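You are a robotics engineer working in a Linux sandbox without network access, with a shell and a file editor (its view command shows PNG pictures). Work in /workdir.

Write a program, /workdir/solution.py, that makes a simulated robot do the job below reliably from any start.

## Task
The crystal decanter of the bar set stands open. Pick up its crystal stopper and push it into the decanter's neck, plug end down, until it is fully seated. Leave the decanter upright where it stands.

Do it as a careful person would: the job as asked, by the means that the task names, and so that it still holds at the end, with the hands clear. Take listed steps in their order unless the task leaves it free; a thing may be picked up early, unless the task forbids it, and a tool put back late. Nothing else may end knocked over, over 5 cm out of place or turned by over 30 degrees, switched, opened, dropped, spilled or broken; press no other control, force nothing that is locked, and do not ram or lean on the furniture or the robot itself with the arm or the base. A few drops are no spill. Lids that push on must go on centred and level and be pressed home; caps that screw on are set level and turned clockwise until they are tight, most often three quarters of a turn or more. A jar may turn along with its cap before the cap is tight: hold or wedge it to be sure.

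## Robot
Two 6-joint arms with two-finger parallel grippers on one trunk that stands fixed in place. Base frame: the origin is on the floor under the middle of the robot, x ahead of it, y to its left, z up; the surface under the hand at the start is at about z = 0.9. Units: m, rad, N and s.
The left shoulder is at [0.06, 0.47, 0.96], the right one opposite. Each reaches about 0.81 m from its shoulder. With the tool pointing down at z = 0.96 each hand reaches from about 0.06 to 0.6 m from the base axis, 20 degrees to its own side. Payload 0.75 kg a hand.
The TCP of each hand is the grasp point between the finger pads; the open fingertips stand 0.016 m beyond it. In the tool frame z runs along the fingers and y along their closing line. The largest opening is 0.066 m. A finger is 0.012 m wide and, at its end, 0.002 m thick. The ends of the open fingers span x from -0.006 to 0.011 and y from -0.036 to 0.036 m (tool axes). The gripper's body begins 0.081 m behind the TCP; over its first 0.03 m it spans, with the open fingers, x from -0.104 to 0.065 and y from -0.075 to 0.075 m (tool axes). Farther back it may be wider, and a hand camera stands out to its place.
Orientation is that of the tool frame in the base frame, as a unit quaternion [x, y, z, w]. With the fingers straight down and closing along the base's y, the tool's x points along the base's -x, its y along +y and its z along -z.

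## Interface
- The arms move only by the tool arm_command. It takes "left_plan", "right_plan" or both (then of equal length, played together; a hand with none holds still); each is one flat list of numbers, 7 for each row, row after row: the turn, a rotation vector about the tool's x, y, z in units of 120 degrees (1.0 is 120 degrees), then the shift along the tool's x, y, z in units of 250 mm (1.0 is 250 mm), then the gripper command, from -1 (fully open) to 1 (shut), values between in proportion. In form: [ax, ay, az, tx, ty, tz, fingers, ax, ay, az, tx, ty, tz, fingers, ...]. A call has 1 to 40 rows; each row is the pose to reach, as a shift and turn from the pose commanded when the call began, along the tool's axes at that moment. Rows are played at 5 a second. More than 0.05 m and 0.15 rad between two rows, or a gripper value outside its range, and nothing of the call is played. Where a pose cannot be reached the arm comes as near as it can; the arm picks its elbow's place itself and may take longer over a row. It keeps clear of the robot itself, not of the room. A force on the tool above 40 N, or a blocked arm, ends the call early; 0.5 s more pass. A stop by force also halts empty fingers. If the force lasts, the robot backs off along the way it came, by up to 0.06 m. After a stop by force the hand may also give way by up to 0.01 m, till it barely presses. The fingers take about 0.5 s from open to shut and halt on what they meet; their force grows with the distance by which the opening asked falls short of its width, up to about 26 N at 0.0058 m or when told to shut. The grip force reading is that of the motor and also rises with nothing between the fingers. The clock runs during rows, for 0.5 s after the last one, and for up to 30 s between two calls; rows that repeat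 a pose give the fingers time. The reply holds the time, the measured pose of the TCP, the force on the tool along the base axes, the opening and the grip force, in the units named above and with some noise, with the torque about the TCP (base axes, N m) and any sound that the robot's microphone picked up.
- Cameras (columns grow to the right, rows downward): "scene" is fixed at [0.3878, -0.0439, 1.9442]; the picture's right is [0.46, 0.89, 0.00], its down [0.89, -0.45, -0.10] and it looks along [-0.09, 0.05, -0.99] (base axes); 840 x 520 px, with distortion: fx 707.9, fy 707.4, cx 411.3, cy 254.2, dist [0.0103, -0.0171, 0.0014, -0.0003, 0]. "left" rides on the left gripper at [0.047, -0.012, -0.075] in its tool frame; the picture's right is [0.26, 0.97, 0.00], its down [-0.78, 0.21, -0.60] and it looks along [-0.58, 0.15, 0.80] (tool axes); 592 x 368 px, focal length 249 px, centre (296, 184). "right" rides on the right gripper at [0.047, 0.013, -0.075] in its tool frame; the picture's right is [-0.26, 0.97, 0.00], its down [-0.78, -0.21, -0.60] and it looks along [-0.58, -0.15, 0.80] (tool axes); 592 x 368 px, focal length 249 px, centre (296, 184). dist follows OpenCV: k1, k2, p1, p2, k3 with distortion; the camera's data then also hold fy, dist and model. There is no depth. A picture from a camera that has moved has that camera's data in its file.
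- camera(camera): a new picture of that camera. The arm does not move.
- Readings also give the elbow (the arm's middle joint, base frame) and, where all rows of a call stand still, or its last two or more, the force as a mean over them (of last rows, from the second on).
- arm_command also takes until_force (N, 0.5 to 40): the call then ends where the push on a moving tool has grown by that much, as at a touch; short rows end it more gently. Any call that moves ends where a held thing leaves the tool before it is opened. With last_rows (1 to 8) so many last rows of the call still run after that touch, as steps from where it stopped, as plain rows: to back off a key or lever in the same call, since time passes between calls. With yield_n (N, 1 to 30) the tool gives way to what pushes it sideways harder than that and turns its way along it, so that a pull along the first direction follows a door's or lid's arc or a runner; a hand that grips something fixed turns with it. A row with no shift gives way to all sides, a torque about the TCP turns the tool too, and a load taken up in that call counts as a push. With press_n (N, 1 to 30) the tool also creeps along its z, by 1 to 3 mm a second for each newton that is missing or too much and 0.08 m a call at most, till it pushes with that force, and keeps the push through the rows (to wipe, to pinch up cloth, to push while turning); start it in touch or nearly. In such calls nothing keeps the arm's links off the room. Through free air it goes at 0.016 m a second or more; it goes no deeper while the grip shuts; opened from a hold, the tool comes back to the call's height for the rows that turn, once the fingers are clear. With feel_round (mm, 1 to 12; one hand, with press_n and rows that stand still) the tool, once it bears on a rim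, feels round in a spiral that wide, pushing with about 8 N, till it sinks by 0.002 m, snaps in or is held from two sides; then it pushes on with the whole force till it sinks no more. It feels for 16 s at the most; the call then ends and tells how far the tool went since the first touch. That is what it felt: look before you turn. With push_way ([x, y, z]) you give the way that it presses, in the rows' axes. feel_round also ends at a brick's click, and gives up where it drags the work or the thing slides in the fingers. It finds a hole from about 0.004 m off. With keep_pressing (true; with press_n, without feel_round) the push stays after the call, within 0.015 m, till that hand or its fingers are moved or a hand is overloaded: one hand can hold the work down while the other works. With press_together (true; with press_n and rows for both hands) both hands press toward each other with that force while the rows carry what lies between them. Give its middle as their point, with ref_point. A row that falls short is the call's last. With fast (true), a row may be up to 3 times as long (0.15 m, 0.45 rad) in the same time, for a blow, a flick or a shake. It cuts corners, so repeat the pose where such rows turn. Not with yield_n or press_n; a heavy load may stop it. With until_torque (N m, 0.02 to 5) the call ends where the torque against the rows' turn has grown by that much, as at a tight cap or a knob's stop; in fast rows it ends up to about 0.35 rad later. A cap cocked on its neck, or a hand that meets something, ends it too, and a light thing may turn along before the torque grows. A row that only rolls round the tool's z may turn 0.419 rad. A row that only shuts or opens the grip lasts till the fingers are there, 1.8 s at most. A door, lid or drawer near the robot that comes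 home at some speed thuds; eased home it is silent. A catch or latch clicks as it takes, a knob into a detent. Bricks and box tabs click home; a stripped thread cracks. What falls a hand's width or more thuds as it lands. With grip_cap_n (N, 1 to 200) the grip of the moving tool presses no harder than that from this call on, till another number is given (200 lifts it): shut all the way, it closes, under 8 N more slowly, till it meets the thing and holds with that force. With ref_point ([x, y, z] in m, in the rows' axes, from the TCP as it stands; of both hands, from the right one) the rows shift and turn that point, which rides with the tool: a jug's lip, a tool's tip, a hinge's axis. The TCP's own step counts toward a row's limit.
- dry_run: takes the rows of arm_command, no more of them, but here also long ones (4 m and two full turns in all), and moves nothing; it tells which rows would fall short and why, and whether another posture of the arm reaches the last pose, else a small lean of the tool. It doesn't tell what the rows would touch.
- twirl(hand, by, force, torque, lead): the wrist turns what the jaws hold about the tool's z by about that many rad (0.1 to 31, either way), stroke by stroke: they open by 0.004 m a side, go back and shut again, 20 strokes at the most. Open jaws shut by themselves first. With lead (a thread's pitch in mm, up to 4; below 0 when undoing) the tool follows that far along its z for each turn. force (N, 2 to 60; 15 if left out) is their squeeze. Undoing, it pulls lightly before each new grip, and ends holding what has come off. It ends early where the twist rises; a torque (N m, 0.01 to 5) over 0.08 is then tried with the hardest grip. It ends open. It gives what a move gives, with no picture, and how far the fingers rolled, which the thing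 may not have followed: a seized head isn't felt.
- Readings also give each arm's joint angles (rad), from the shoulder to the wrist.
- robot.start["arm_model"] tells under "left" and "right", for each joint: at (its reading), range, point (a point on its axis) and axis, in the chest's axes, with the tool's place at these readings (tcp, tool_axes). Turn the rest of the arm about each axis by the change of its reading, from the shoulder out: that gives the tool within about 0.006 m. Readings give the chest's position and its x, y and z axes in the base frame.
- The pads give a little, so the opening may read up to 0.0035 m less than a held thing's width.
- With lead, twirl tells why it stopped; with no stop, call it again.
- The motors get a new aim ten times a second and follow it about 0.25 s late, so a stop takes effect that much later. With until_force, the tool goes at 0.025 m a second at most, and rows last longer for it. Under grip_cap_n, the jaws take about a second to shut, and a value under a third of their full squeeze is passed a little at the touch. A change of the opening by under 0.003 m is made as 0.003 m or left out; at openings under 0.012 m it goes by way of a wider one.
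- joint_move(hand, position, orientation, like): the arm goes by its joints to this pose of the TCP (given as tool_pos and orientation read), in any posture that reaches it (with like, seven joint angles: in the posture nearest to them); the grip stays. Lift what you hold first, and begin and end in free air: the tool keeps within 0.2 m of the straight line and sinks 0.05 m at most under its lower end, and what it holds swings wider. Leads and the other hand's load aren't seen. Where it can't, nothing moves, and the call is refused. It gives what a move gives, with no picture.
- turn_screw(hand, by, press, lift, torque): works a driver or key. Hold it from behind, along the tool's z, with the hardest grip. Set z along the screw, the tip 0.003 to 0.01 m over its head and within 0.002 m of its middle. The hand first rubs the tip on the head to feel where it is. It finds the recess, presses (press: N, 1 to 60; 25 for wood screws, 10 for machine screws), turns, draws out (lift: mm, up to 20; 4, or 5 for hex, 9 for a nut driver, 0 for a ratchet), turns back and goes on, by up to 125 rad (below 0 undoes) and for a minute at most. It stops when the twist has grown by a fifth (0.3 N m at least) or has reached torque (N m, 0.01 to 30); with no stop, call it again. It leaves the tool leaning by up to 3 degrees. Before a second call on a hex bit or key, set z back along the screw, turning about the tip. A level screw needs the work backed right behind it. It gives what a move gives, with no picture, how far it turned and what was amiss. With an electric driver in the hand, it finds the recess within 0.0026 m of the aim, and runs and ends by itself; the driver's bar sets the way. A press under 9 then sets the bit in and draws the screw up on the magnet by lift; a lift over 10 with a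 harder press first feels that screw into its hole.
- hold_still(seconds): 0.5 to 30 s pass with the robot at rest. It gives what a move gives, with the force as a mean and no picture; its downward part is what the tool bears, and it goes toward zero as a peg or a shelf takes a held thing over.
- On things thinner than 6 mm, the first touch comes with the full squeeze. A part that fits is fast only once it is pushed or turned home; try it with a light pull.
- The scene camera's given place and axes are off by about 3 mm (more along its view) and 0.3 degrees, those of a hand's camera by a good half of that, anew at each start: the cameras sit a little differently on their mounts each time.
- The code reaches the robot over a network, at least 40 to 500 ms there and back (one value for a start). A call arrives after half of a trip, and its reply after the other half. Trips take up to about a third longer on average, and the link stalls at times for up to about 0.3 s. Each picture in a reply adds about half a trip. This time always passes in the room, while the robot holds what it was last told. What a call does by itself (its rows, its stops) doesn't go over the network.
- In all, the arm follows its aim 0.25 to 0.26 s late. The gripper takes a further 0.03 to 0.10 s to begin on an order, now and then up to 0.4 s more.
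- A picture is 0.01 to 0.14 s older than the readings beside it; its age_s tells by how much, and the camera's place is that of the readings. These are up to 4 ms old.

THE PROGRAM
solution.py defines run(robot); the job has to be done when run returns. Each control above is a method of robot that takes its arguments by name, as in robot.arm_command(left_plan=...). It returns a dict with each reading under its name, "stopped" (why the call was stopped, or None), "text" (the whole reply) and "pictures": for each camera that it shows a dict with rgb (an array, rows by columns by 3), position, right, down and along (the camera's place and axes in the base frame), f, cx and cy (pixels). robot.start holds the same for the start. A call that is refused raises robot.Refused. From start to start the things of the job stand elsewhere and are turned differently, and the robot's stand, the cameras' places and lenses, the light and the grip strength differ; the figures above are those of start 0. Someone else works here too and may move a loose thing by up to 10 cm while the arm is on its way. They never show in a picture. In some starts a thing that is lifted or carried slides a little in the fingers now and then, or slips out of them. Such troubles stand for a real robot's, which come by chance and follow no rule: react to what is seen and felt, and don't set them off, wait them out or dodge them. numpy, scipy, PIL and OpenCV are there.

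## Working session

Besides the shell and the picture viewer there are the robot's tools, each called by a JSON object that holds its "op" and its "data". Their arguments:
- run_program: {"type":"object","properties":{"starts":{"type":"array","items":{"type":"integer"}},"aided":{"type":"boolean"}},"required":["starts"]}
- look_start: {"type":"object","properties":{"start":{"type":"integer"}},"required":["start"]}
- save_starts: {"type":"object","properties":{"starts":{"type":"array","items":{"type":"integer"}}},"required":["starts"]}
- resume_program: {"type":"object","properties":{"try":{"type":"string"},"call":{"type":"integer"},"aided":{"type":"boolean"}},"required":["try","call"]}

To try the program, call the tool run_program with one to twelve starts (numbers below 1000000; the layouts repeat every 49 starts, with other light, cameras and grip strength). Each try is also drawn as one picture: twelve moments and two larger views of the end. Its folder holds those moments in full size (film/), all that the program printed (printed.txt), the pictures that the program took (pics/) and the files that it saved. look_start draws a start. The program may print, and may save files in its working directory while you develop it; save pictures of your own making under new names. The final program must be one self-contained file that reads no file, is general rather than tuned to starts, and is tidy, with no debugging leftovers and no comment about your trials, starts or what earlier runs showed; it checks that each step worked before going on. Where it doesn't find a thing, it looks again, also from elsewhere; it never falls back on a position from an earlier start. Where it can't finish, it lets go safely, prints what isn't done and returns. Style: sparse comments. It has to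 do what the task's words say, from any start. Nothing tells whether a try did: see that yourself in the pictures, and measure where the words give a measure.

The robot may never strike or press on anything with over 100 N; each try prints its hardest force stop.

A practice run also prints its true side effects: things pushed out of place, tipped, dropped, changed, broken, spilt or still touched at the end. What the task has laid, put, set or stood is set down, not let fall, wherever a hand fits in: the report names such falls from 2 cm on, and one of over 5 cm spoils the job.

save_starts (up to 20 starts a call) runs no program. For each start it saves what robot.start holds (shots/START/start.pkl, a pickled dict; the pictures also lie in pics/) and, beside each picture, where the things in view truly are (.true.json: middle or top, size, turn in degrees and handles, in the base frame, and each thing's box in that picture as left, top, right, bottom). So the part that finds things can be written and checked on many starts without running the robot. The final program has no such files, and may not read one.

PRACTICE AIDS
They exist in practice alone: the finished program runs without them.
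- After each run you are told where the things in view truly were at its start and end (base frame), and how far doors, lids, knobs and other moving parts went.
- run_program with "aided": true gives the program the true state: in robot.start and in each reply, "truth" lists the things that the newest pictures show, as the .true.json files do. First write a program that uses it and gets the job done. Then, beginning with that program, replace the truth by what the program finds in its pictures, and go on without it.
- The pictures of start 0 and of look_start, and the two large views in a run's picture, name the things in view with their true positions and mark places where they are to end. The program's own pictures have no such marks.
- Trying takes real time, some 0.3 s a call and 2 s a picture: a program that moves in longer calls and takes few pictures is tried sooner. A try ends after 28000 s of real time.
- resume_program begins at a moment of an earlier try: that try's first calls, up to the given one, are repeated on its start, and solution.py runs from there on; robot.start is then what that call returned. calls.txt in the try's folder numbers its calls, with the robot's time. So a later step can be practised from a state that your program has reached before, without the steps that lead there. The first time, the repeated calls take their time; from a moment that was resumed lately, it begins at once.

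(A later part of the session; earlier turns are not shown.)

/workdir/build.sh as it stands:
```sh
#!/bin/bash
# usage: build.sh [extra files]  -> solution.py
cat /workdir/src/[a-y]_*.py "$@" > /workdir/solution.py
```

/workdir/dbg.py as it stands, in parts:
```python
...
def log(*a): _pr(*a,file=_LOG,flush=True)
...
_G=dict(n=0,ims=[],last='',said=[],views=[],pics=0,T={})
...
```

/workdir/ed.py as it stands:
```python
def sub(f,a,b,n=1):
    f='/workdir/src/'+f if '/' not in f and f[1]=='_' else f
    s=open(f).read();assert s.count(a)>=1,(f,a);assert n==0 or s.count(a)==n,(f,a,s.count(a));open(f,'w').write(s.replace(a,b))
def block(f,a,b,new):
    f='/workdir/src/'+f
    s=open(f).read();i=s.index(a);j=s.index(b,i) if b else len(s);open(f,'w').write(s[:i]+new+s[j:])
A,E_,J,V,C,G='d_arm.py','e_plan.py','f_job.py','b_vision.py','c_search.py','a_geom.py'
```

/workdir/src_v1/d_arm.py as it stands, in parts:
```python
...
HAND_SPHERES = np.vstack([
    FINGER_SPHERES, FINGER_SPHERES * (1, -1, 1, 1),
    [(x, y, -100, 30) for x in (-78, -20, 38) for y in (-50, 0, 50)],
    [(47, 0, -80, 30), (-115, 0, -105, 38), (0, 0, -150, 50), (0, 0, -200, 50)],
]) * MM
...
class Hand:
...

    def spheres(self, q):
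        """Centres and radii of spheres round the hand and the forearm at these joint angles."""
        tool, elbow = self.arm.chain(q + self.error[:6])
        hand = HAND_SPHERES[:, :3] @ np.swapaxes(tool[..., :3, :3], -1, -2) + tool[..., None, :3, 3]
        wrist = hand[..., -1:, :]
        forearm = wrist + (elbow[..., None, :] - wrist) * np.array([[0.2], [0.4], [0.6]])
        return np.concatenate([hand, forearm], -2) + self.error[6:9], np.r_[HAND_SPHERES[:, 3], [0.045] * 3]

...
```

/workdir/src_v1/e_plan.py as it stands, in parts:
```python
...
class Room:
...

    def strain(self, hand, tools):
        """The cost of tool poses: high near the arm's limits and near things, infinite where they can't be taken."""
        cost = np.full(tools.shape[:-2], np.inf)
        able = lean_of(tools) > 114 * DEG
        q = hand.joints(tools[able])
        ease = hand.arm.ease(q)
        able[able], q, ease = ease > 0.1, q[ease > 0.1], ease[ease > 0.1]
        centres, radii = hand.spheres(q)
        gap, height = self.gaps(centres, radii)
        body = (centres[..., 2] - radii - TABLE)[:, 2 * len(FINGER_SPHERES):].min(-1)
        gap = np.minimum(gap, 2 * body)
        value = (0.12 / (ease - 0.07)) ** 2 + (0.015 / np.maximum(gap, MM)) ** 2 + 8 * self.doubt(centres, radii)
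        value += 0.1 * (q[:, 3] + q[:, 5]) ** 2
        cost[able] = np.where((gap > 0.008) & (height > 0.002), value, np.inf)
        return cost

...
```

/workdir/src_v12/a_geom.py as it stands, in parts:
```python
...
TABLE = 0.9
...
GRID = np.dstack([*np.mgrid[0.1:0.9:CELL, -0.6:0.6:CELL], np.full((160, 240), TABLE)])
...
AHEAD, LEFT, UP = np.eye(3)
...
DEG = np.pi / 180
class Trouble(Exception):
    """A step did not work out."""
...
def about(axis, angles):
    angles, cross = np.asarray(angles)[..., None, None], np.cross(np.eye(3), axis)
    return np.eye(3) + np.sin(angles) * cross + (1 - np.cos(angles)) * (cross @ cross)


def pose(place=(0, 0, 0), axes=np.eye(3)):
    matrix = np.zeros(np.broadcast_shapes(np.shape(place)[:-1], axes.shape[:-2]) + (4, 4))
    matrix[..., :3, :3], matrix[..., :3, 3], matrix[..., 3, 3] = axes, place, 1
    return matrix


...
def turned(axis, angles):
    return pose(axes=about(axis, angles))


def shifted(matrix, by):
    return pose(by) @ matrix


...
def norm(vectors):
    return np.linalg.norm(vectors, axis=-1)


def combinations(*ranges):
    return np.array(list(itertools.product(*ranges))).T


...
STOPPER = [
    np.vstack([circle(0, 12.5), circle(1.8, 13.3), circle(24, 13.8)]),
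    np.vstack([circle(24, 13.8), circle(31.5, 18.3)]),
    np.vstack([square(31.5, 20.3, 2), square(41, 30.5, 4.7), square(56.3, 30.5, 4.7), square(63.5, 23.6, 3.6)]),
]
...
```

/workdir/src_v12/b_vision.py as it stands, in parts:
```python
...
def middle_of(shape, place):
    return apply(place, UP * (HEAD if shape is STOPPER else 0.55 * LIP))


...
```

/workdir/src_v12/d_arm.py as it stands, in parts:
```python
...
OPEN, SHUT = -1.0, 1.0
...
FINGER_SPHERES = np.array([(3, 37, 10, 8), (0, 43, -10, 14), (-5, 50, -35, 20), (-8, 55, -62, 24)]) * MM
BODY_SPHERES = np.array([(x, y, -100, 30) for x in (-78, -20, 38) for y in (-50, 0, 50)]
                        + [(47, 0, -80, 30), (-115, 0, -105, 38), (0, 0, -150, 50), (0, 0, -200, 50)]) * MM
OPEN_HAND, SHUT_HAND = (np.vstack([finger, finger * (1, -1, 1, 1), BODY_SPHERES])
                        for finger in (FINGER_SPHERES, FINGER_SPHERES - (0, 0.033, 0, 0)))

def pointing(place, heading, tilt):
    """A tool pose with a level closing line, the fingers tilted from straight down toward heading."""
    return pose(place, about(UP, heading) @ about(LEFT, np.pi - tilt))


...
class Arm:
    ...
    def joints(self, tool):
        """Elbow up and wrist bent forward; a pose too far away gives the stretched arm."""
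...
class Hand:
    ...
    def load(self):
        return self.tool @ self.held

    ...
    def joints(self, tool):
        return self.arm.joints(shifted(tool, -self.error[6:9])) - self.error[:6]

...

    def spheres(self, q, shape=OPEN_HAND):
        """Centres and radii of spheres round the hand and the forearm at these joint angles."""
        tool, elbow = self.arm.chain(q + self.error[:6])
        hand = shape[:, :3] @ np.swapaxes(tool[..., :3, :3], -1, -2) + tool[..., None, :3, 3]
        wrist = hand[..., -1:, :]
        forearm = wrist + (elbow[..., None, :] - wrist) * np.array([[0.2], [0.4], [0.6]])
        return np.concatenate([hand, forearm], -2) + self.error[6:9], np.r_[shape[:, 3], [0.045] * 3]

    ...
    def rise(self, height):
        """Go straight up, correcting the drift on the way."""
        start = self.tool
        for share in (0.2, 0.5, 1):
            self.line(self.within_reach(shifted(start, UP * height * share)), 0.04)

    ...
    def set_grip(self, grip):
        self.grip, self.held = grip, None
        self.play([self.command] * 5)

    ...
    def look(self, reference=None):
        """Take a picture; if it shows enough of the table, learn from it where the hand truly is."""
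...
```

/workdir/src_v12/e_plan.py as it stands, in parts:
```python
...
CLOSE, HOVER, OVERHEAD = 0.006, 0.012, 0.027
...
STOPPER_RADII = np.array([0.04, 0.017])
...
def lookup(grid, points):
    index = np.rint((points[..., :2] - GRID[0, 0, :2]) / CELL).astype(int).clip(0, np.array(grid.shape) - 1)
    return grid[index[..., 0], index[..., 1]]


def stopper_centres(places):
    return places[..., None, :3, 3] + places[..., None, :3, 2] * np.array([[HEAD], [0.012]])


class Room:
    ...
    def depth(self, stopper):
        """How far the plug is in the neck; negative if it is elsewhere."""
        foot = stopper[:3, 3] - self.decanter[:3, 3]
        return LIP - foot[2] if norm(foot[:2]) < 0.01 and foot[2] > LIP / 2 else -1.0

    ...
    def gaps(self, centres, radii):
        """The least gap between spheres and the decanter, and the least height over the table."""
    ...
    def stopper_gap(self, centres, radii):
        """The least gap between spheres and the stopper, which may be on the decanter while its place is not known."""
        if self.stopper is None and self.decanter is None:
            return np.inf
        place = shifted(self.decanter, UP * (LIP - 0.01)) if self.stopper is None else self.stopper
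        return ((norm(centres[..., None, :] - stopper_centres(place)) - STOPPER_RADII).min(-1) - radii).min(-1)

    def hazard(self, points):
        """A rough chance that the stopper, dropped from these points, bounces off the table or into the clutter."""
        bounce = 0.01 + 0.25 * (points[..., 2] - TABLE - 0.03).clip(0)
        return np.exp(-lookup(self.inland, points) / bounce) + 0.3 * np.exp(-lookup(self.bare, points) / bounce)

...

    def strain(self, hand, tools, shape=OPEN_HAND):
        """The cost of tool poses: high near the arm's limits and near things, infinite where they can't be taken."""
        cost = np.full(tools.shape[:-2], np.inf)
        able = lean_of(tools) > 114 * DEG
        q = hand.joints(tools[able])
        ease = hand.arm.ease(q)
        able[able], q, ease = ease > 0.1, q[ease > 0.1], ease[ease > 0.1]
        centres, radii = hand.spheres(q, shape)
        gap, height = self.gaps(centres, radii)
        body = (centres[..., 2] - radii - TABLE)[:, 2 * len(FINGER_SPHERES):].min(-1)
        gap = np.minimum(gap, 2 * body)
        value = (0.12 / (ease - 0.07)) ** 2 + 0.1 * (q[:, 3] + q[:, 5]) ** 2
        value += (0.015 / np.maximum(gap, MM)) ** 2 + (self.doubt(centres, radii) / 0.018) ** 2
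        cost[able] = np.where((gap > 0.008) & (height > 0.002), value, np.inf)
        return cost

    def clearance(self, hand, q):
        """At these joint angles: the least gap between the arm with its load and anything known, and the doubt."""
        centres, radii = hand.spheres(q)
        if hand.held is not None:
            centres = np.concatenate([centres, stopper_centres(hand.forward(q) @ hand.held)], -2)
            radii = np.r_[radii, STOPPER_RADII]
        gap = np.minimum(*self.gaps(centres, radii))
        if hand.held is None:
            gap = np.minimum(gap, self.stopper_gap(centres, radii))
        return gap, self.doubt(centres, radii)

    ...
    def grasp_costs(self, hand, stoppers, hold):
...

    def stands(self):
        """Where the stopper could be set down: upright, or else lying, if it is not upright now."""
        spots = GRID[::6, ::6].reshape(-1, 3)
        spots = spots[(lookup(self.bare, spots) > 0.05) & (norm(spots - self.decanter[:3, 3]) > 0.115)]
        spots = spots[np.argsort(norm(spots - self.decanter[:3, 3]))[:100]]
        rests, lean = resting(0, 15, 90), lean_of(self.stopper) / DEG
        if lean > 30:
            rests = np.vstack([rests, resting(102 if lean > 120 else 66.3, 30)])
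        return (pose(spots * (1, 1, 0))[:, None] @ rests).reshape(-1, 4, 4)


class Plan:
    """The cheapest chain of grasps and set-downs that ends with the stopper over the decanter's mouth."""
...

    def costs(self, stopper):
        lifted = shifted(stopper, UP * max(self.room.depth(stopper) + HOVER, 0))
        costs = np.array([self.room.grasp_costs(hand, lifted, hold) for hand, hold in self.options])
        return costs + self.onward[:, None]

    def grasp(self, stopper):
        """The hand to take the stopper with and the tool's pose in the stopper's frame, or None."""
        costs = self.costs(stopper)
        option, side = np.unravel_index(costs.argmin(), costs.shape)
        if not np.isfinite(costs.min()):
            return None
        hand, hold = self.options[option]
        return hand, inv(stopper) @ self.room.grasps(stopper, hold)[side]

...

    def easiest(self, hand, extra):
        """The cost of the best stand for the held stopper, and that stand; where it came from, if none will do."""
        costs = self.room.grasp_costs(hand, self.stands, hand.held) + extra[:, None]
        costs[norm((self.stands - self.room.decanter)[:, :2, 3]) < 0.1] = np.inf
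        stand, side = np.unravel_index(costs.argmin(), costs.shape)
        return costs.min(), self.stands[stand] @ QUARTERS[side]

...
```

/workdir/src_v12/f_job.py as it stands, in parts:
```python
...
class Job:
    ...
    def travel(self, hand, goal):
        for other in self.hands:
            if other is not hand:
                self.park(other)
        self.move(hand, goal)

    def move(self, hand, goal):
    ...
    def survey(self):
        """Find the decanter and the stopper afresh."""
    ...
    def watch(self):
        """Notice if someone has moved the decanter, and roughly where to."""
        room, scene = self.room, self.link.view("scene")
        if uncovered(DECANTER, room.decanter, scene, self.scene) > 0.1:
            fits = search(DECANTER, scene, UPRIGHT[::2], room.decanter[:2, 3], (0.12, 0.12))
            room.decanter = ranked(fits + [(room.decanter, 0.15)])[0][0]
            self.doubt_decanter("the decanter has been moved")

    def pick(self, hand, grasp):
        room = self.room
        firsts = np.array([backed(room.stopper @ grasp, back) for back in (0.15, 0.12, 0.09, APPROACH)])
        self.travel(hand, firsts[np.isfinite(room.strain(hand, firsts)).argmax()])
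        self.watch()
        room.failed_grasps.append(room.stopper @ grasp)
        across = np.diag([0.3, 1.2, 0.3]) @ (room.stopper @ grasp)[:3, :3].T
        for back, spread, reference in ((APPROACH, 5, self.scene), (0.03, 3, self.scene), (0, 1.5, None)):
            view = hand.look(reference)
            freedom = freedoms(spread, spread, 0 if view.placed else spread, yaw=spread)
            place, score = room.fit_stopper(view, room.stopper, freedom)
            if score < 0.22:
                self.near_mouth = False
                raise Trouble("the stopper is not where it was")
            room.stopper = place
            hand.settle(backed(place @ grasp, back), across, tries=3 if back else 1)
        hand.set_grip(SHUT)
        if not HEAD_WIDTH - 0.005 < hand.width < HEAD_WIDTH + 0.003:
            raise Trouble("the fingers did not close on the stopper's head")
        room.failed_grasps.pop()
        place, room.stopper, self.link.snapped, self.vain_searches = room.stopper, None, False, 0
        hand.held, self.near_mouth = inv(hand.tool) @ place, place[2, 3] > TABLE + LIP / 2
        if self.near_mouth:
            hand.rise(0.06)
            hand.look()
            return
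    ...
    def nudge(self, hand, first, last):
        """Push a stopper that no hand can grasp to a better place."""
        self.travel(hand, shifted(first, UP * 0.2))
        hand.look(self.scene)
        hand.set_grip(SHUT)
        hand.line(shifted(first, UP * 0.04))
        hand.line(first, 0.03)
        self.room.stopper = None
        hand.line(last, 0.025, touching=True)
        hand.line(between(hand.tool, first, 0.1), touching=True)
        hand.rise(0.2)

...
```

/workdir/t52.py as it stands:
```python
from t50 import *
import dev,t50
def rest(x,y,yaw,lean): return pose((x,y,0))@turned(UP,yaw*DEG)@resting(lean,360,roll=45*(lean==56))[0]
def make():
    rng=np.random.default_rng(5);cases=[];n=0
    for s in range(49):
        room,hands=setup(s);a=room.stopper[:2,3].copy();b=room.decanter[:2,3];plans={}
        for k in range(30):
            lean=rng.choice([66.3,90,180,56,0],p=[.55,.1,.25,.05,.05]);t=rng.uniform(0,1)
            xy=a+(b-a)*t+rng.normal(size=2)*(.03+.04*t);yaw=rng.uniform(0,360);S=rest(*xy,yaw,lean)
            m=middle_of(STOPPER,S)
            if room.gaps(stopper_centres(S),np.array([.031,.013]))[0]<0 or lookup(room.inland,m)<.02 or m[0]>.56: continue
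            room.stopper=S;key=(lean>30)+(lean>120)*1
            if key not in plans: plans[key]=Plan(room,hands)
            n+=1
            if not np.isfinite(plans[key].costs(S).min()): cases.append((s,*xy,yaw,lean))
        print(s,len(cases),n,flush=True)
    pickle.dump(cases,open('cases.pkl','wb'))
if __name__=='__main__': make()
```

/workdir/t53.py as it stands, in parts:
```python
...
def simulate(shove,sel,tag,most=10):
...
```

```bash
cd /workdir && cat > t54.py <<'E'
from t53 import *
import t53
V=sys.argv[2]
def pushes(self, hand, way, length):
    head = middle_of(STOPPER, self.stopper) * (1, 1, 0) + UP * (TABLE + 0.034)
    heading, tilt, back, aside = combinations(range(0, 360, 15) if 'h' in V else range(0,360,20), (0, 20, 40, 52), (0.05, 0.065, 0.085), (0, -1, 1))
    line = head + np.cross(UP, way) * (0.018 if 'a' in V else 0.012) * aside[:, None]
    first, last = (pointing(line + way * reach, heading * DEG, tilt * DEG) for reach in (-back[:, None], length-0.035))
    path = np.array([shifted(first, UP * (0.06 if 'r' in V else 0.1)), shifted(first, UP * 0.04), first, (first + last) / 2, last])
    cost = self.strain(hand, path, SHUT_HAND).max(0) + 10 * back + np.abs(aside)
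    cost[(self.stopper_gap(*hand.spheres(hand.joints(path[:3]), SHUT_HAND)) < 0.003).any(0)] = np.inf
    best = cost.argmin()
    return cost[best], first[best], last[best]
def shove(self):
    room, best = self.room, (np.inf, None)
    middle = GRID.reshape(-1, 3)[np.argmax(room.bare.clip(0, 0.1) - 0.05 * norm(GRID - room.decanter[:3, 3]))]
    turns=np.arange(-180,180,20);wt=np.exp(-.5*(turns/30)**2);wt/=wt.sum()
    head0=middle_of(STOPPER,room.stopper)*(1,1,0)
    spun=pose(head0)@turned(UP,turns*DEG)@pose(-head0)@room.stopper
    for way,length in itertools.product(about(UP, np.arange(0, 360, 20) * DEG) @ AHEAD,(0.03,0.06,0.1) if 'l' in V else (0.06,)):
        goal = shifted(room.stopper, way * length)
        head = middle_of(STOPPER, goal)
        if room.gaps(stopper_centres(goal), STOPPER_RADII)[0] < -0.01 or lookup(room.inland, head) < 0.03:
            continue
        cost,hand,first,last=min(((*pushes(room,hand,way,length)[:1],hand,*pushes(room,hand,way,length)[1:]) for hand in self.hands),key=lambda i:i[0])
        if np.isinf(cost): continue
        ok=np.isfinite([room.grasp_costs(h,shifted(spun,way*length),hold).min(-1)+o for (h,hold),o in zip(self.options,self.onward)]).any(0)
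        value=15*(1-ok@wt)+20*np.exp(-ok.mean()/0.2)
        value += 40 * room.hazard(head) + 10 * norm(head - middle)
        best = min(best, (value + 0.5*cost, (hand, first, last)), key=lambda item: item[0])
    return best[1]
simulate(shove,range(int(sys.argv[1]),len(cases),4),V)
E
cat > sumsim.sh <<'E'
cat "$@" | awk '{for(i=1;i<=NF;i++) if($i=="=>") print $(i+1)}' | sort -n | uniq -c | tr '\n' ';'; echo; cat "$@" | grep "=> 9[789]" | cut -c1-170
E
export OMP_NUM_THREADS=1 OPENBLAS_NUM_THREADS=1; (python t54.py 0 B > sB0.txt & python t54.py 2 B > sB2.txt; wait); bash sumsim.sh sB?.txt
```

```text
     46 1;     26 2;      6 3;      1 4;      2 5;     19 99;
B 12 s2 D(0.48 -0.14) 180@67 L66 => 99  l220/58 l40/65 l220/52 l40/68 l220/39 l240/76 9s
B 36 s8 D(0.47 0.05) 88@25 L66 => 99  1s
B 40 s9 D(0.40 0.01) 92@27 L180 => 99  l340/47 2s
B 60 s15 D(0.34 -0.03) 91@12 L66 => 99  1s
B 88 s21 D(0.45 -0.10) 86@17 L66 => 99  2s
B 100 s24 D(0.45 -0.08) 106@33 L66 => 99  1s
B 108 s26 D(0.40 -0.01) 160@33 L90 => 99  l20/87 l220/46 l20/39 l40/83 7s
B 112 s27 D(0.42 -0.14) 118@35 L66 => 99  1s
B 116 s27 D(0.42 -0.14) 101@37 L66 => 99  1s
B 120 s29 D(0.44 0.05) 130@22 L66 => 99  l340/52 l320/51 l260/54 4s
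B 132 s30 D(0.44 -0.09) 103@19 L66 => 99  1s
B 144 s33 D(0.35 -0.16) 88@35 L66 => 99  1s
B 168 s40 D(0.36 -0.14) 76@39 L66 => 99  1s
B 180 s43 D(0.43 -0.09) 151@36 L90 => 99  l20/62 3s
B 184 s44 D(0.42 -0.11) 101@46 L180 => 99  l0/53 l0/55 3s
B 6 s2 D(0.48 -0.14) 79@317 L66 => 99  r20/69 2s
B 142 s32 D(0.46 -0.20) 125@60 L90 => 99  1s
B 154 s37 D(0.42 -0.00) 79@356 L180 => 99  1s
B 178 s42 D(0.41 -0.14) 89@70 L66 => 99  l0/57 l0/57 2s
```

```bash
cd /workdir && export OMP_NUM_THREADS=1 OPENBLAS_NUM_THREADS=1; (python t54.py 0 lr > sC0.txt & python t54.py 2 lr > sC2.txt; wait); bash sumsim.sh sC?.txt
```

```text
     63 1;     12 2;      5 3;      1 5;      1 6;      1 7;     17 99;
lr 36 s8 D(0.47 0.05) 88@25 L66 => 99  l320/17 4s
lr 40 s9 D(0.40 0.01) 92@27 L180 => 99  l340/47 5s
lr 88 s21 D(0.45 -0.10) 86@17 L66 => 99  2s
lr 100 s24 D(0.45 -0.08) 106@33 L66 => 99  l280/16 l320/33 6s
lr 108 s26 D(0.40 -0.01) 160@33 L90 => 99  l20/57 l220/16 l0/9 l20/53 l240/22 l40/43 l260/13 28s
lr 112 s27 D(0.42 -0.14) 118@35 L66 => 99  l280/15 4s
lr 116 s27 D(0.42 -0.14) 101@37 L66 => 99  l340/22 4s
lr 120 s29 D(0.44 0.05) 130@22 L66 => 99  l340/22 l340/21 l260/24 l260/30 14s
lr 132 s30 D(0.44 -0.09) 103@19 L66 => 99  2s
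lr 144 s33 D(0.35 -0.16) 88@35 L66 => 99  l340/22 4s
lr 148 s35 D(0.37 -0.16) 92@44 L66 => 99  l340/30 5s
lr 168 s40 D(0.36 -0.14) 76@39 L66 => 99  2s
lr 180 s43 D(0.43 -0.09) 151@36 L90 => 99  l20/62 l240/37 r80/33 l20/34 l20/36 17s
lr 6 s2 D(0.48 -0.14) 79@317 L66 => 99  r20/69 4s
lr 74 s18 D(0.39 -0.03) 125@19 L66 => 99  l280/30 5s
lr 142 s32 D(0.46 -0.20) 125@60 L90 => 99  l260/25 4s
lr 154 s37 D(0.42 -0.00) 79@356 L180 => 99  2s
```

```bash
cd /workdir && python - <<'E'
s=open('t54.py').read()
i=s.index('def pushes');j=s.index('def shove')
s=s[:i]+'''def pushes(self, hand, way, length):
    head = middle_of(STOPPER, self.stopper) * (1, 1, 0) + UP * (TABLE + 0.034)
    heading, tilt, back, aside, finger = combinations(range(0,360,15), (0, 25, 42, 52), (0.05, 0.065, 0.085), (0, -1, 1), (-1,1))
    line = head + np.cross(UP, way) * 0.012 * aside[:, None]
    first, last = (pointing(line + way * reach, heading * DEG, tilt * DEG)@pose(LEFT*0.036*finger[:,None]) for reach in (-back[:, None], length-0.035))
    path = np.array([shifted(first, UP * (0.06 if 'r' in V else 0.1)), shifted(first, UP * 0.04), first, (first + last) / 2, last])
    cost = self.strain(hand, path).max(0) + 10 * back + np.abs(aside)
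    ok=np.isfinite(cost)
    cost[np.flatnonzero(ok)[(self.stopper_gap(*hand.spheres(hand.joints(path[:3,ok]))) < 0.003).any(0)]] = np.inf
    best = cost.argmin()
    return cost[best], first[best]@pose(-LEFT*.036*finger[best]), last[best]@pose(-LEFT*.036*finger[best])
'''+s[j:]
s=s.replace("min(((*pushes(room,hand,way,length)[:1],hand,*pushes(room,hand,way,length)[1:]) for hand in self.hands)","min(((p[0],hand,*p[1:]) for hand in self.hands for p in [pushes(room,hand,way,length)])")
open('t55.py','w').write(s)
E
export OMP_NUM_THREADS=1 OPENBLAS_NUM_THREADS=1; (python t55.py 0 lr > sD0.txt & python t55.py 2 lr > sD2.txt; wait); bash sumsim.sh sD?.txt
```

```text
     69 1;     16 2;      2 3;      2 4;      2 5;      2 98;      7 99;
lr 36 s8 D(0.47 0.05) 88@25 L66 => 99  l320/47 2s
lr 88 s21 D(0.45 -0.10) 86@17 L66 => 99  2s
lr 116 s27 D(0.42 -0.14) 101@37 L66 => 99  l280/22 2s
lr 120 s29 D(0.44 0.05) 130@22 L66 => 98  l340/22 l320/21 l240/54 l260/30 r60/32 l260/41 r100/14 r100/25 l260/15 r60/34 19s
lr 132 s30 D(0.44 -0.09) 103@19 L66 => 98  l280/31 r60/56 l340/34 r100/36 l280/41 r80/16 r100/12 l240/41 r60/54 l0/24 16s
lr 180 s43 D(0.43 -0.09) 151@36 L90 => 99  l20/62 l20/37 5s
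lr 6 s2 D(0.48 -0.14) 79@317 L66 => 99  r20/69 r120/27 4s
lr 142 s32 D(0.46 -0.20) 125@60 L90 => 99  l260/25 r320/37 r100/15 5s
lr 154 s37 D(0.42 -0.00) 79@356 L180 => 99  1s
```

```bash
cd /workdir && cat > /tmp/e.py <<'E'
from ed import *
block(A,"OPEN_HAND, SHUT_HAND =","\n\ndef pointing","HAND_SPHERES = np.vstack([FINGER_SPHERES, FINGER_SPHERES * (1, -1, 1, 1), BODY_SPHERES])\n")
sub(A,"def spheres(self, q, shape=OPEN_HAND):","def spheres(self, q):")
sub(A,"hand = shape[:, :3] @","hand = HAND_SPHERES[:, :3] @")
sub(A,"np.r_[shape[:, 3], [0.045] * 3]","np.r_[HAND_SPHERES[:, 3], [0.045] * 3]")
sub(E_,"def strain(self, hand, tools, shape=OPEN_HAND):","def strain(self, hand, tools):")
sub(E_,"hand.spheres(q, shape)","hand.spheres(q)")
block(E_,"    def pushes(self","    def stands(",'''    def push(self, hand, way, length):
        """The best way to push the stopper with one finger: its cost, the hand, and the first and last tool poses."""
        head = middle_of(STOPPER, self.stopper) * (1, 1, 0) + UP * (TABLE + 0.034)
        heading, tilt, back, aside, finger = combinations(
            range(0, 360, 15), (0, 25, 42, 52), (0.05, 0.065, 0.085), (0, -1, 1), (-0.036, 0.036))
        line = head + np.cross(UP, way) * 0.012 * aside[:, None]
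        first, last = (pointing(line + way * reach, heading * DEG, tilt * DEG) @ pose(LEFT * finger[:, None])
                       for reach in (-back[:, None], length - 0.035))
        path = np.array([shifted(first, UP * 0.06), shifted(first, UP * 0.03), first, (first + last) / 2, last])
        cost = self.strain(hand, path).max(0) + 10 * back + np.abs(aside)
        able = np.flatnonzero(np.isfinite(cost))
        cost[able[(self.stopper_gap(*hand.spheres(hand.joints(path[:3, able]))) < 0.003).any(0)]] = np.inf
        best = cost.argmin()
        return cost[best], hand, first[best], last[best]

''')
block(E_,"    def costs(self, stopper):","        option, side =",'''    def costs(self, stoppers):
        return np.array([self.room.grasp_costs(hand, stoppers, hold) + onward
                         for (hand, hold), onward in zip(self.options, self.onward)])

    def grasp(self, stopper):
        """The hand to take the stopper with and the tool's pose in the stopper's frame, or None."""
        costs = self.costs(shifted(stopper, UP * max(self.room.depth(stopper) + HOVER, 0)))
''')
block(E_,"    def shove(self):","    def easiest(",'''    def prospect(self, stopper):
        """The cost of a push that ends here: high if no grasp is likely, higher if no other turn would allow one."""
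        head, turns = middle_of(STOPPER, stopper), np.arange(-180, 180, 20)
        spun = pose(head) @ turned(UP, turns * DEG) @ pose(-head) @ stopper
        able = np.isfinite(self.costs(spun)).any((0, 2))
        likely = np.average(able, weights=np.exp(-0.5 * (turns / 30) ** 2))
        return 15 * (1 - likely) + 20 * np.exp(-5 * able.mean()) + 40 * self.room.hazard(head)

    def shove(self):
        """The hand and the end poses of the push that best brings the stopper into the open, or None."""
        room, best = self.room, (np.inf, None)
        middle = GRID.reshape(-1, 3)[np.argmax(room.bare.clip(0, 0.1) - 0.05 * norm(GRID - room.decanter[:3, 3]))]
        for way, length in itertools.product(about(UP, np.arange(0, 360, 20) * DEG) @ AHEAD, (0.03, 0.06, 0.1)):
            goal = shifted(room.stopper, way * length)
            head = middle_of(STOPPER, goal)
            if room.gaps(stopper_centres(goal), STOPPER_RADII)[0] < -0.01 or lookup(room.inland, head) < 0.03:
                continue
            cost, *push = cheapest(room.push(hand, way, length) for hand in self.hands)
            if np.isfinite(cost):
                best = cheapest([best, (0.5 * cost + self.prospect(goal) + 10 * norm(head - middle), push)])
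        return best[1]

''')
sub(E_,"def stopper_centres(places):","def cheapest(choices):\n    return min(choices, key=lambda item: item[0])\n\n\ndef stopper_centres(places):")
block(J,"        hand.set_grip(SHUT)\n        hand.line(shifted(first, UP * 0.04))","        hand.line(first, 0.03)","        hand.line(shifted(first, UP * 0.06))\n")
E
PYTHONPATH=. python /tmp/e.py && grep -n "SHUT" src/*.py && sed -n '/def nudge/,/def release/p' src/f_job.py
```

```text
src/d_arm.py:5:OPEN, SHUT = -1.0, 1.0
src/d_arm.py:130:        return self.grip == SHUT and self.width > 0.5 * HEAD_WIDTH
src/f_job.py:43:        if hand.grip == SHUT and hand.held is None:
src/f_job.py:143:        hand.set_grip(SHUT)
src/f_job.py:265:            elif hand.grip == SHUT and hand.width > 0.01:
    def nudge(self, hand, first, last):
        """Push a stopper that no hand can grasp to a better place."""
        self.travel(hand, shifted(first, UP * 0.2))
        hand.look(self.scene)
        hand.line(shifted(first, UP * 0.06))
        hand.line(first, 0.03)
        self.room.stopper = None
        hand.line(last, 0.025, touching=True)
        hand.line(between(hand.tool, first, 0.1), touching=True)
        hand.rise(0.2)

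    def release(self, hand):
```

```bash
cd /workdir && cat > /tmp/e.py <<'E'
from ed import *
sub(J,'''        hand.look(self.scene)
        hand.line(shifted(first, UP * 0.06))
''','''        self.watch()
        hand.look(self.scene)
        self.move(hand, shifted(first, UP * 0.06))
''')
E
PYTHONPATH=. python /tmp/e.py; cat > dbg8.py <<'E'


_stand=Plan.stand
def _forced_stand(self,hand):
    if _G.get('forced'): return _stand(self,hand)
    _G['forced']=1;job=_G['job'];room=self.room;rng=np.random.default_rng(int(abs(hand.q.sum())*1e6));best=(np.inf,None)
    for k in range(1500):
        b=rng.uniform(15,95)*DEG;r=rng.uniform(.095,.17);z=rng.uniform(.045,.09)
        p=room.decanter[:3,3]+(r*np.cos(b),r*np.sin(b),z)
        if lookup(room.bare,p)<.015: continue
        tool=pointing(p,hand.arm.heading(p)+rng.uniform(-.5,.5),rng.uniform(35,64)*DEG)
        c=room.strain(hand,tool[None])[0]
        if c>8 or room.clearance(hand,hand.joints(tool))[0]<.004: continue
        best=cheapest([best,(b/DEG/10+r*40+z*30,tool)])
    if best[1] is None: return _stand(self,hand)
    job.travel(hand,shifted(best[1],UP*.05));hand.line(best[1],touching=True)
    _G['said'].append('DROP%s'%(np.round(hand.load[:3,3],2).tolist(),));log('DROP')
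    hand.set_grip(OPEN);hand.rise(.08)
    job.survey()
    # push it on towards the decanter's far side till no hand can grasp it
    for _ in range(3):
        plan=Plan(room,job.hands)
        if plan.grasp(room.stopper) is None: break
        opts=[]
        for way,length in itertools.product(about(UP,np.arange(0,360,20)*DEG)@AHEAD,(.04,.07)):
            goal=shifted(room.stopper,way*length);head=middle_of(STOPPER,goal)
            if room.gaps(stopper_centres(goal),STOPPER_RADII)[0]<0 or lookup(room.bare,head)<.01: continue
            cost,*push=cheapest(room.push(h,way,length) for h in job.hands)
            if cost<6: opts.append((cost*.3-plan.prospect(goal)+40*room.hazard(head)+rng.uniform(0,3),push))
        if not opts: break
        _G['said'].append('(bad');job.nudge(*cheapest(opts)[1]);_G['said'].append(')');job.survey()
    raise Trouble('forced')
Plan.stand=_forced_stand
E
./build.sh dbg.py dbg8.py; cat > t56.py <<'E'
from t53 import *
def sh(P):
    p=P.shove()
    if p is None: return None
    h,a,b=p;w=(b-a)[:3,3];w/=norm(w);m=middle_of(STOPPER,P.room.stopper);n=np.cross(UP,w)
    f=min((-.036,.036),key=lambda f:abs(((b@pose(LEFT*f))[:3,3]-m)@n)+min(abs(((a@pose(LEFT*f))[:3,3]-m)@w+k) for k in (.05,.065,.085)))
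    return h,a@pose(LEFT*f),b@pose(LEFT*f)
simulate(sh,range(int(sys.argv[1]),len(cases),4),'N')
E
export OMP_NUM_THREADS=1 OPENBLAS_NUM_THREADS=1; (python t56.py 1 > sN1.txt & python t56.py 3 > sN3.txt; wait); bash sumsim.sh sN?.txt
```

```text
     70 1;     11 2;      8 3;      1 5;      1 8;      2 9;      6 99;
N 125 s29 D(0.44 0.05) 87@1 L66 => 99  1s
N 137 s31 D(0.50 -0.18) 120@64 L180 => 99  l240/20 4s
N 181 s43 D(0.43 -0.09) 122@49 L90 => 99  l20/92 l20/37 7s
N 7 s2 D(0.48 -0.14) 80@67 L180 => 99  l340/28 2s
N 11 s2 D(0.48 -0.14) 87@47 L56 => 99  l320/28 2s
N 95 s23 D(0.47 -0.02) 124@58 L66 => 99  l20/56 l20/29 l220/37 l0/17 l20/1 l20/30 l40/32 l260/27 l320/11 25s
```

{"op": "run_program", "data": {"starts": [22,44,14,33,27,19,15,9,30,35,18,42], "aided": true}}

```text
start 22: the program ran to its end; ended at 332 s after 139 calls; force stops 0; side effects: none; picture: runs/061_start22/film.png
truly, at the start (base frame, m): crystal decanter middle [0.372, -0.121, 0.994], turned -169.0 degrees; crystal stopper middle [0.43, 0.15, 0.932], turned -90.0 degrees; sticky notes middle [0.585, 0.355, 0.905], turned -108.0 degrees; felt buffing block middle [0.625, 0.465, 0.916], turned -15.0 degrees
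truly, at the end (base frame, m): crystal decanter middle [0.372, -0.121, 0.994], turned -169.0 degrees; crystal stopper middle [0.372, -0.121, 1.099], turned -10.0 degrees; sticky notes middle [0.585, 0.355, 0.905], turned -108.0 degrees
truly, parts that move: tablet lid turns from 0 (shut) to 126 (open) degrees: 126.5 at the start, 126.5 to 126.5 on the way, 126.5 at the end
sur; picL; DROP[0.51, -0.11, 0.93]; sur; (bad; nudL; ); sur; Trouble: forced.; sur; nudR; sur; picL; setL; picR; insR; v; preR; on_; The stopper is seated. | ([0.372, -0.121, 1.099], 0)

start 44: the program ran to its end; ended at 897 s after 311 calls; force stops 0; side effects: none; picture: runs/061_start44/film.png
truly, at the start (base frame, m): crystal decanter middle [0.424, -0.112, 0.994], turned 164.0 degrees; crystal stopper middle [0.48, 0.1, 0.932], turned -90.0 degrees
truly, at the end (base frame, m): crystal decanter middle [0.424, -0.112, 0.994], turned 164.0 degrees; crystal stopper middle [0.424, -0.112, 1.099], turned -135.0 degrees
truly, parts that move: tablet lid turns from 0 (shut) to 126 (open) degrees: 126.5 at the start, 126.5 to 126.5 on the way, 126.5 at the end; one key slides from 0 (shut) to 2 (open) mm: -0 at the start, -0 to -0 on the way, -0 at the end
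sur; picL; DROP[0.54, -0.07, 0.93]; sur; (bad; nudL; ); sur; Trouble: forced.; sur; nudR; sur; nudL; sur; nudL; sur; nudL; sur; nudL; sur; nudR; sur; nudL; sur; nudL; sur; nudL; sur; nudL; sur; picR; setR; picR; insR; v; preR; on_; The stopper is seated. | ([0.424, -0.112, 1.099], 0)

start 14: the program ran to its end; ended at 309 s after 137 calls; force stops 0; side effects: none; picture: runs/061_start14/film.png
truly, at the start (base frame, m): crystal decanter middle [0.383, -0.056, 0.994], turned -68.0 degrees; crystal stopper middle [0.38, 0.1, 0.932], turned -90.0 degrees; sticky notes middle [0.535, 0.305, 0.905], turned -108.0 degrees; stoneware mug middle [0.632, 0.193, 0.955], turned -90.0 degrees
truly, at the end (base frame, m): crystal decanter middle [0.383, -0.056, 0.994], turned -68.0 degrees; felt buffing block middle [0.575, 0.415, 0.916], turned -15.0 degrees; sticky notes middle [0.535, 0.305, 0.905], turned -108.0 degrees; crystal stopper middle [0.383, -0.056, 1.099], turned -59.0 degrees
truly, parts that move: tablet lid turns from 0 (shut) to 126 (open) degrees: 126.5 at the start, 126.5 to 126.5 on the way, 126.5 at the end
sur; picL; DROP[0.51, 0.02, 0.91]; sur; Trouble: forced.; sur; nudL; sur; picL; setL; sur; picL; insL; v; preL; on_; The stopper is seated. | ([0.383, -0.056, 1.099], 0)

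start 33: the program ran to its end; ended at 270 s after 133 calls; force stops 0; side effects: none; picture: runs/061_start33/film.png
truly, at the start (base frame, m): crystal decanter middle [0.349, -0.157, 0.994], turned -65.0 degrees; sticky notes middle [0.535, 0.355, 0.905], turned -108.0 degrees; felt buffing block middle [0.575, 0.465, 0.916], turned -15.0 degrees; crystal stopper middle [0.38, 0.15, 0.932], turned -90.0 degrees; cut glass tumbler middle [0.628, -0.274, 0.958], turned -69.0 degrees; leather coaster middle [0.63, -0.275, 0.911], turned -90.0 degrees
truly, at the end (base frame, m): crystal decanter middle [0.349, -0.158, 0.994], turned -64.0 degrees; crystal stopper middle [0.349, -0.158, 1.099], turned -70.0 degrees; sticky notes middle [0.535, 0.355, 0.905], turned -108.0 degrees; felt buffing block middle [0.575, 0.465, 0.916], turned -15.0 degrees
truly, parts that move: tablet lid turns from 0 (shut) to 126 (open) degrees: 126.5 at the start, 126.5 to 126.5 on the way, 126.5 at the end; one key slides from 0 (shut) to 2 (open) mm: -0 at the start, -0 to -0 on the way, -0 at the end
sur; picL; DROP[0.48, -0.14, 0.92]; sur; (bad; nudL; ); sur; Trouble: forced.; sur; picL; Trouble: the left arm is at the end of its reach.; setL; picR; insR; v; preR; on_; The stopper is seated. | ([0.349, -0.158, 1.099], 0)

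start 27: the program ran to its end; ended at 524 s after 237 calls; force stops 0; side effects: none; picture: runs/061_start27/film.png
truly, at the start (base frame, m): crystal decanter middle [0.422, -0.143, 0.994], turned -43.0 degrees; crystal stopper middle [0.48, 0.15, 0.932], turned -90.0 degrees
truly, at the end (base frame, m): crystal decanter middle [0.422, -0.144, 0.994], turned -43.0 degrees; crystal stopper middle [0.422, -0.144, 1.099], turned -50.0 degrees
truly, parts that move: tablet lid turns from 0 (shut) to 126 (open) degrees: 126.5 at the start, 126.5 to 126.5 on the way, 126.5 at the end
sur; picL; DROP[0.54, -0.12, 0.92]; sur; Trouble: forced.; sur; nudR; sur; nudL; sur; nudL; sur; nudL; sur; nudR; sur; picL; setL; picR; insR; v; preR; pop; on_; picR; pop; insR; v; preR; on_; The stopper is seated. | ([0.422, -0.144, 1.099], 0)

start 19: the program ran to its end; ended at 576 s after 210 calls; force stops 0; side effects: none; picture: runs/061_start19/film.png
truly, at the start (base frame, m): crystal decanter middle [0.377, -0.092, 0.994], turned -83.0 degrees; crystal stopper middle [0.43, 0.2, 0.932], turned -90.0 degrees; sticky notes middle [0.585, 0.405, 0.905], turned -108.0 degrees; felt buffing block middle [0.625, 0.515, 0.916], turned -15.0 degrees
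truly, at the end (base frame, m): crystal decanter middle [0.377, -0.092, 0.994], turned -83.0 degrees; crystal stopper middle [0.377, -0.092, 1.099], turned 140.0 degrees; sticky notes middle [0.585, 0.405, 0.905], turned -108.0 degrees
truly, parts that move: tablet lid turns from 0 (shut) to 126 (open) degrees: 126.5 at the start, 126.5 to 126.5 on the way, 126.5 at the end; escape key slides from 0 (shut) to 2 (open) mm: -0 at the start, -0 to -0 on the way, -0 at the end; dim key slides from 0 (shut) to 2 (open) mm: -0 at the start, -0 to -0 on the way, -0 at the end
sur; picL; DROP[0.51, -0.08, 0.92]; sur; (bad; nudL; ); sur; Trouble: forced.; sur; nudR; sur; nudL; sur; nudR; sur; picL; setL; picR; insR; Trouble: the stopper slipped out of the fingers.; sur; picR; insR; v; preR; on_; The stopper is seated. | ([0.377, -0.092, 1.099], 0)

start 15: the program ran to its end; ended at 207 s after 100 calls; force stops 0; side effects: none; picture: runs/061_start15/film.png
truly, at the start (base frame, m): crystal decanter middle [0.344, -0.033, 0.994], turned 69.0 degrees; crystal stopper middle [0.43, 0.1, 0.932], turned -90.0 degrees
truly, at the end (base frame, m): crystal decanter middle [0.344, -0.033, 0.994], turned 69.0 degrees; crystal stopper middle [0.344, -0.033, 1.099], turned 129.0 degrees; felt buffing block middle [0.625, 0.415, 0.916], turned -15.0 degrees
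truly, parts that move: tablet lid turns from 0 (shut) to 126 (open) degrees: 126.5 at the start, 126.5 to 126.5 on the way, 126.5 at the end
sur; picL; Trouble: the stopper slipped out of the fingers.; sur; picL; setL; sur; picL; insL; v; preL; on_; The stopper is seated. | ([0.344, -0.033, 1.099], 0)

start 9: the program ran to its end; ended at 185 s after 90 calls; force stops 1, the hardest at 40 N; side effects: none; picture: runs/061_start9/film.png
truly, at the start (base frame, m): crystal decanter middle [0.399, 0.011, 0.994], turned 180.0 degrees; crystal stopper middle [0.43, 0.1, 0.932], turned -90.0 degrees
truly, at the end (base frame, m): crystal decanter middle [0.399, 0.011, 0.994], turned 180.0 degrees
truly, parts that move: tablet lid turns from 0 (shut) to 126 (open) degrees: 126.5 at the start, 126.5 to 126.5 on the way, 126.5 at the end
sur; picL; DROP[0.54, 0.05, 0.94]; sur; (bad; nudL; Trouble: the left arm did not get there (stopped in row 9 (left hand): the force on the tool passed its limit at 40 N (the readings are from after the stop); the commanded pose is now the measured one).; sur; picL; insL; v; preL; on_; The stopper is seated. | ([0.399, 0.011, 1.099], 0)

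start 30: the program ran to its end; ended at 327 s after 149 calls; force stops 0; side effects: none; picture: runs/061_start30/film.png
truly, at the start (base frame, m): crystal decanter middle [0.439, -0.092, 0.994], turned -42.0 degrees; crystal stopper middle [0.48, 0.2, 0.932], turned -90.0 degrees; sticky notes middle [0.635, 0.405, 0.905], turned -108.0 degrees; felt buffing block middle [0.675, 0.515, 0.916], turned -15.0 degrees
truly, at the end (base frame, m): crystal decanter middle [0.439, -0.092, 0.994], turned -42.0 degrees; crystal stopper middle [0.439, -0.092, 1.099], turned 11.0 degrees
truly, parts that move: tablet lid turns from 0 (shut) to 126 (open) degrees: 126.5 at the start, 126.5 to 126.5 on the way, 126.5 at the end
sur; picL; DROP[0.56, -0.07, 0.92]; sur; (bad; nudL; ); sur; Trouble: forced.; sur; nudR; sur; picL; setL; picR; insR; v; preR; on_; The stopper is seated. | ([0.439, -0.092, 1.099], 0)

start 35: the program ran to its end; ended at 375 s after 149 calls; force stops 0; side effects: none; picture: runs/061_start35/film.png
truly, at the start (base frame, m): crystal decanter middle [0.373, -0.159, 0.994], turned 156.0 degrees; sticky notes middle [0.535, 0.355, 0.905], turned -108.0 degrees; felt buffing block middle [0.575, 0.465, 0.916], turned -15.0 degrees; crystal stopper middle [0.38, 0.15, 0.932], turned -90.0 degrees; cut glass tumbler middle [0.628, -0.274, 0.958], turned -69.0 degrees; leather coaster middle [0.63, -0.275, 0.911], turned -90.0 degrees
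truly, at the end (base frame, m): crystal decanter middle [0.373, -0.159, 0.994], turned 157.0 degrees; crystal stopper middle [0.373, -0.159, 1.099], turned -56.0 degrees; sticky notes middle [0.535, 0.355, 0.905], turned -108.0 degrees; felt buffing block middle [0.575, 0.465, 0.916], turned -15.0 degrees
truly, parts that move: tablet lid turns from 0 (shut) to 126 (open) degrees: 126.5 at the start, 126.5 to 126.5 on the way, 126.5 at the end
sur; picL; DROP[0.48, -0.11, 0.91]; sur; (bad; nudL; ); sur; Trouble: forced.; sur; nudR; sur; picL; setL; picR; insR; v; preR; on_; The stopper is seated. | ([0.373, -0.159, 1.099], 0)

start 18: the program ran to its end; ended at 270 s after 118 calls; force stops 0; side effects: none; picture: runs/061_start18/film.png
truly, at the start (base frame, m): crystal decanter middle [0.39, -0.028, 0.994], turned -159.0 degrees; crystal stopper middle [0.43, 0.2, 0.932], turned -90.0 degrees
truly, at the end (base frame, m): crystal decanter middle [0.39, -0.028, 0.994], turned -159.0 degrees; sticky notes middle [0.585, 0.405, 0.905], turned -108.0 degrees
truly, parts that move: tablet lid turns from 0 (shut) to 126 (open) degrees: 126.5 at the start, 126.5 to 126.5 on the way, 126.5 at the end; escape key slides from 0 (shut) to 2 (open) mm: -0 at the start, -0 to -0 on the way, -0 at the end; dim key slides from 0 (shut) to 2 (open) mm: -0 at the start, -0 to -0 on the way, -0 at the end; bright key slides from 0 (shut) to 2 (open) mm: -0 at the start, -0 to -0 on the way, -0 at the end
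sur; picL; DROP[0.52, 0.02, 0.92]; sur; (bad; nudL; ); sur; Trouble: forced.; sur; nudL; sur; picR; insR; v; preR; on_; The stopper is seated. | ([0.39, -0.028, 1.099], 0)

start 42: the program ran to its end; ended at 1484 s after 535 calls; force stops 1, the hardest at 40 N; side effects: none; picture: runs/061_start42/film.png
truly, at the start (base frame, m): crystal decanter middle [0.41, -0.143, 0.994], turned -36.0 degrees; crystal stopper middle [0.38, 0.2, 0.932], turned -90.0 degrees; sticky notes middle [0.535, 0.405, 0.905], turned -108.0 degrees; felt buffing block middle [0.575, 0.515, 0.916], turned -15.0 degrees; stoneware mug middle [0.632, 0.293, 0.955], turned -90.0 degrees
truly, at the end (base frame, m): crystal decanter middle [0.41, -0.143, 0.994], turned -36.0 degrees; sticky notes middle [0.535, 0.405, 0.905], turned -108.0 degrees; felt buffing block middle [0.575, 0.515, 0.916], turned -15.0 degrees
truly, parts that move: tablet lid turns from 0 (shut) to 126 (open) degrees: 126.5 at the start, 126.5 to 126.5 on the way, 126.5 at the end; shift key slides from 0 (shut) to 2 (open) mm: -0 at the start, -0 to -0 on the way, -0 at the end; space key slides from 0 (shut) to 2 (open) mm: -0 at the start, -0 to -0 on the way, -0 at the end
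sur; picL; DROP[0.5, -0.11, 0.92]; sur; Trouble: forced.; sur; nudL; sur; nudL; sur; nudL; sur; Trouble: no hand can get at the stopper.; sur; on_; Trouble: no hand can get at the stopper.; sur; on_; Trouble: the stopper can't be found.; sur; on_; Trouble: the stopper can't be found.; sur; on_; nudL; sur; on_; nudR; Trouble: the right arm did not get there (stopped in row 9 (right hand): the force on the tool passed its limit at 40 N (the readings are from after the stop); the commanded pose is now the measured one).; sur; on_; Trouble: the stopper can't be found.; Not done: the stopper is not seated in the decanter. | ([0.5, -0.146, 0.926], 59)
```

```bash
cd /workdir && for s in 9 42; do echo "## $s"; grep -B12 -A4 "passed its limit" runs/061_start$s/log.txt | grep -v "tile\|search" | cut -c1-230 | head -24; done
```

```text
## 9
    TRUE dec [0.399, 0.011, 0.994] y180.0 t0
    TRUE sto [0.544, 0.049, 0.932] y-66.0 t0 dec [0.399, 0.011, 0.994] y180.0 t0
  look left placed [-0.2  0.1  0.5 -0.1 -0.  -0. ]
  identify D [ 395.9   11.2 1004. ] ['0.31'] [ 395.5   11.4 1004. ] 0
  look left placed [ 0.2 -0.1 -0.4 -0.   0.   0. ]
  identify S [543.1  49.2 930. ] ['0.34', '0.16', '0.22', '0.22', '0.17'] [539.5  48.6 948.7] 0
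== nudge t 75.9 call 33 left (array([630.1, 128.6, 934. ]), 138) (array([561.1,  70.8, 934. ]), 138)
    call 34 t 82.8 [0.5836, 0.165, 1.1274] [-19.0, 9.9, -8.7] 0.0661 elbow 0.789 follow<move<travel 
  look left NOT PLACED [0. 0. 0. 0. 0. 0.]
    call 38 t 89.0 [0.6333, 0.1218, 1.0192] [-21.7, 10.3, -8.4] 0.0661 elbow 0.899 follow<line<nudge stopped in row 9 (left hand): the force on the tool passed its limit at 40 N (the readings are from after the stop); the commande
Trouble: the left arm did not get there (stopped in row 9 (left hand): the force on the tool passed its limit at 40 N (the readings are from after the stop); the commanded pose is now the measured one).
    call 39 t 90.6 [0.6344, 0.1225, 1.0306] [-28.1, 14.3, -9.2] 0.0661 elbow 0.845 follow<line<rise 
    call 40 t 92.4 [0.6332, 0.1219, 1.0452] [-25.7, 13.9, -10.0] 0.0661 elbow 0.792 follow<line<rise 
    call 41 t 94.6 [0.6234, 0.1289, 1.072] [1.8, -2.0, -7.3] 0.0661 elbow 0.771 follow<line<rise 
    call 42 t 96.2 [0.3015, -0.4697, 1.1672] [-8.4, 1.3, -10.6] 0.0661 elbow 1.538 follow<line<rise 
## 42
  identify S [ 397.6 -116.4  931. ] ['0.17', '0.24', '0.23', '0.24', '0.20'] [ 394.8 -114.5  930.5] 90
  look right placed [-0.6  0.6 -0.1  0.   0.1 -0. ]
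  identify S [ 409.1 -122.3  914.8] ['0.15', '0.18', '0.16', '0.14', '0.16'] [ 397.2 -149.4  908.8] 176
  look right NOT PLACED [0. 0. 0. 0. 0. 0.]
  look right NOT PLACED [0. 0. 0. 0. 0. 0.]
  identify S [ 522.8 -146.3  931. ] ['0.17', '0.19', '0.26', '0.17', '0.19'] [ 519.6 -143.2  935.9] 60
== nudge t 1163.3 call 417 right (array([ 556.1, -209.3,  934. ]), 128) (array([578.7, -81.2, 934. ]), 128)
  look right placed [ 0.   0.3 -0.   0.  -0.1 -0. ]
    call 421 t 1175.5 [0.5527, -0.2022, 1.0134] [14.5, 0.9, 20.5] 0.0661 elbow 1.232 follow<move<nudge 
    call 422 t 1178.0 [0.5522, -0.2016, 1.0115] [-14.9, -3.4, -4.3] 0.0661 elbow 1.285 follow<line<nudge stopped in row 9 (right hand): the force on the tool passed its limit at 40 N (the readings are from after the stop); the com
Trouble: the right arm did not get there (stopped in row 9 (right hand): the force on the tool passed its limit at 40 N (the readings are from after the stop); the commanded pose is now the measured one).
    call 423 t 1179.4 [0.5516, -0.2018, 1.0168] [-2.9, 0.8, -8.8] 0.0661 elbow 1.264 follow<line<rise 
    call 424 t 1181.3 [0.5532, -0.2012, 1.0381] [-0.2, 0.7, -8.2] 0.0661 elbow 1.208 follow<line<rise 
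    call 425 t 1183.3 [0.5529, -0.2015, 1.0712] [-1.0, 0.5, -8.2] 0.0661 elbow 1.121 follow<line<rise 
== survey t 1183.3 call 426
```

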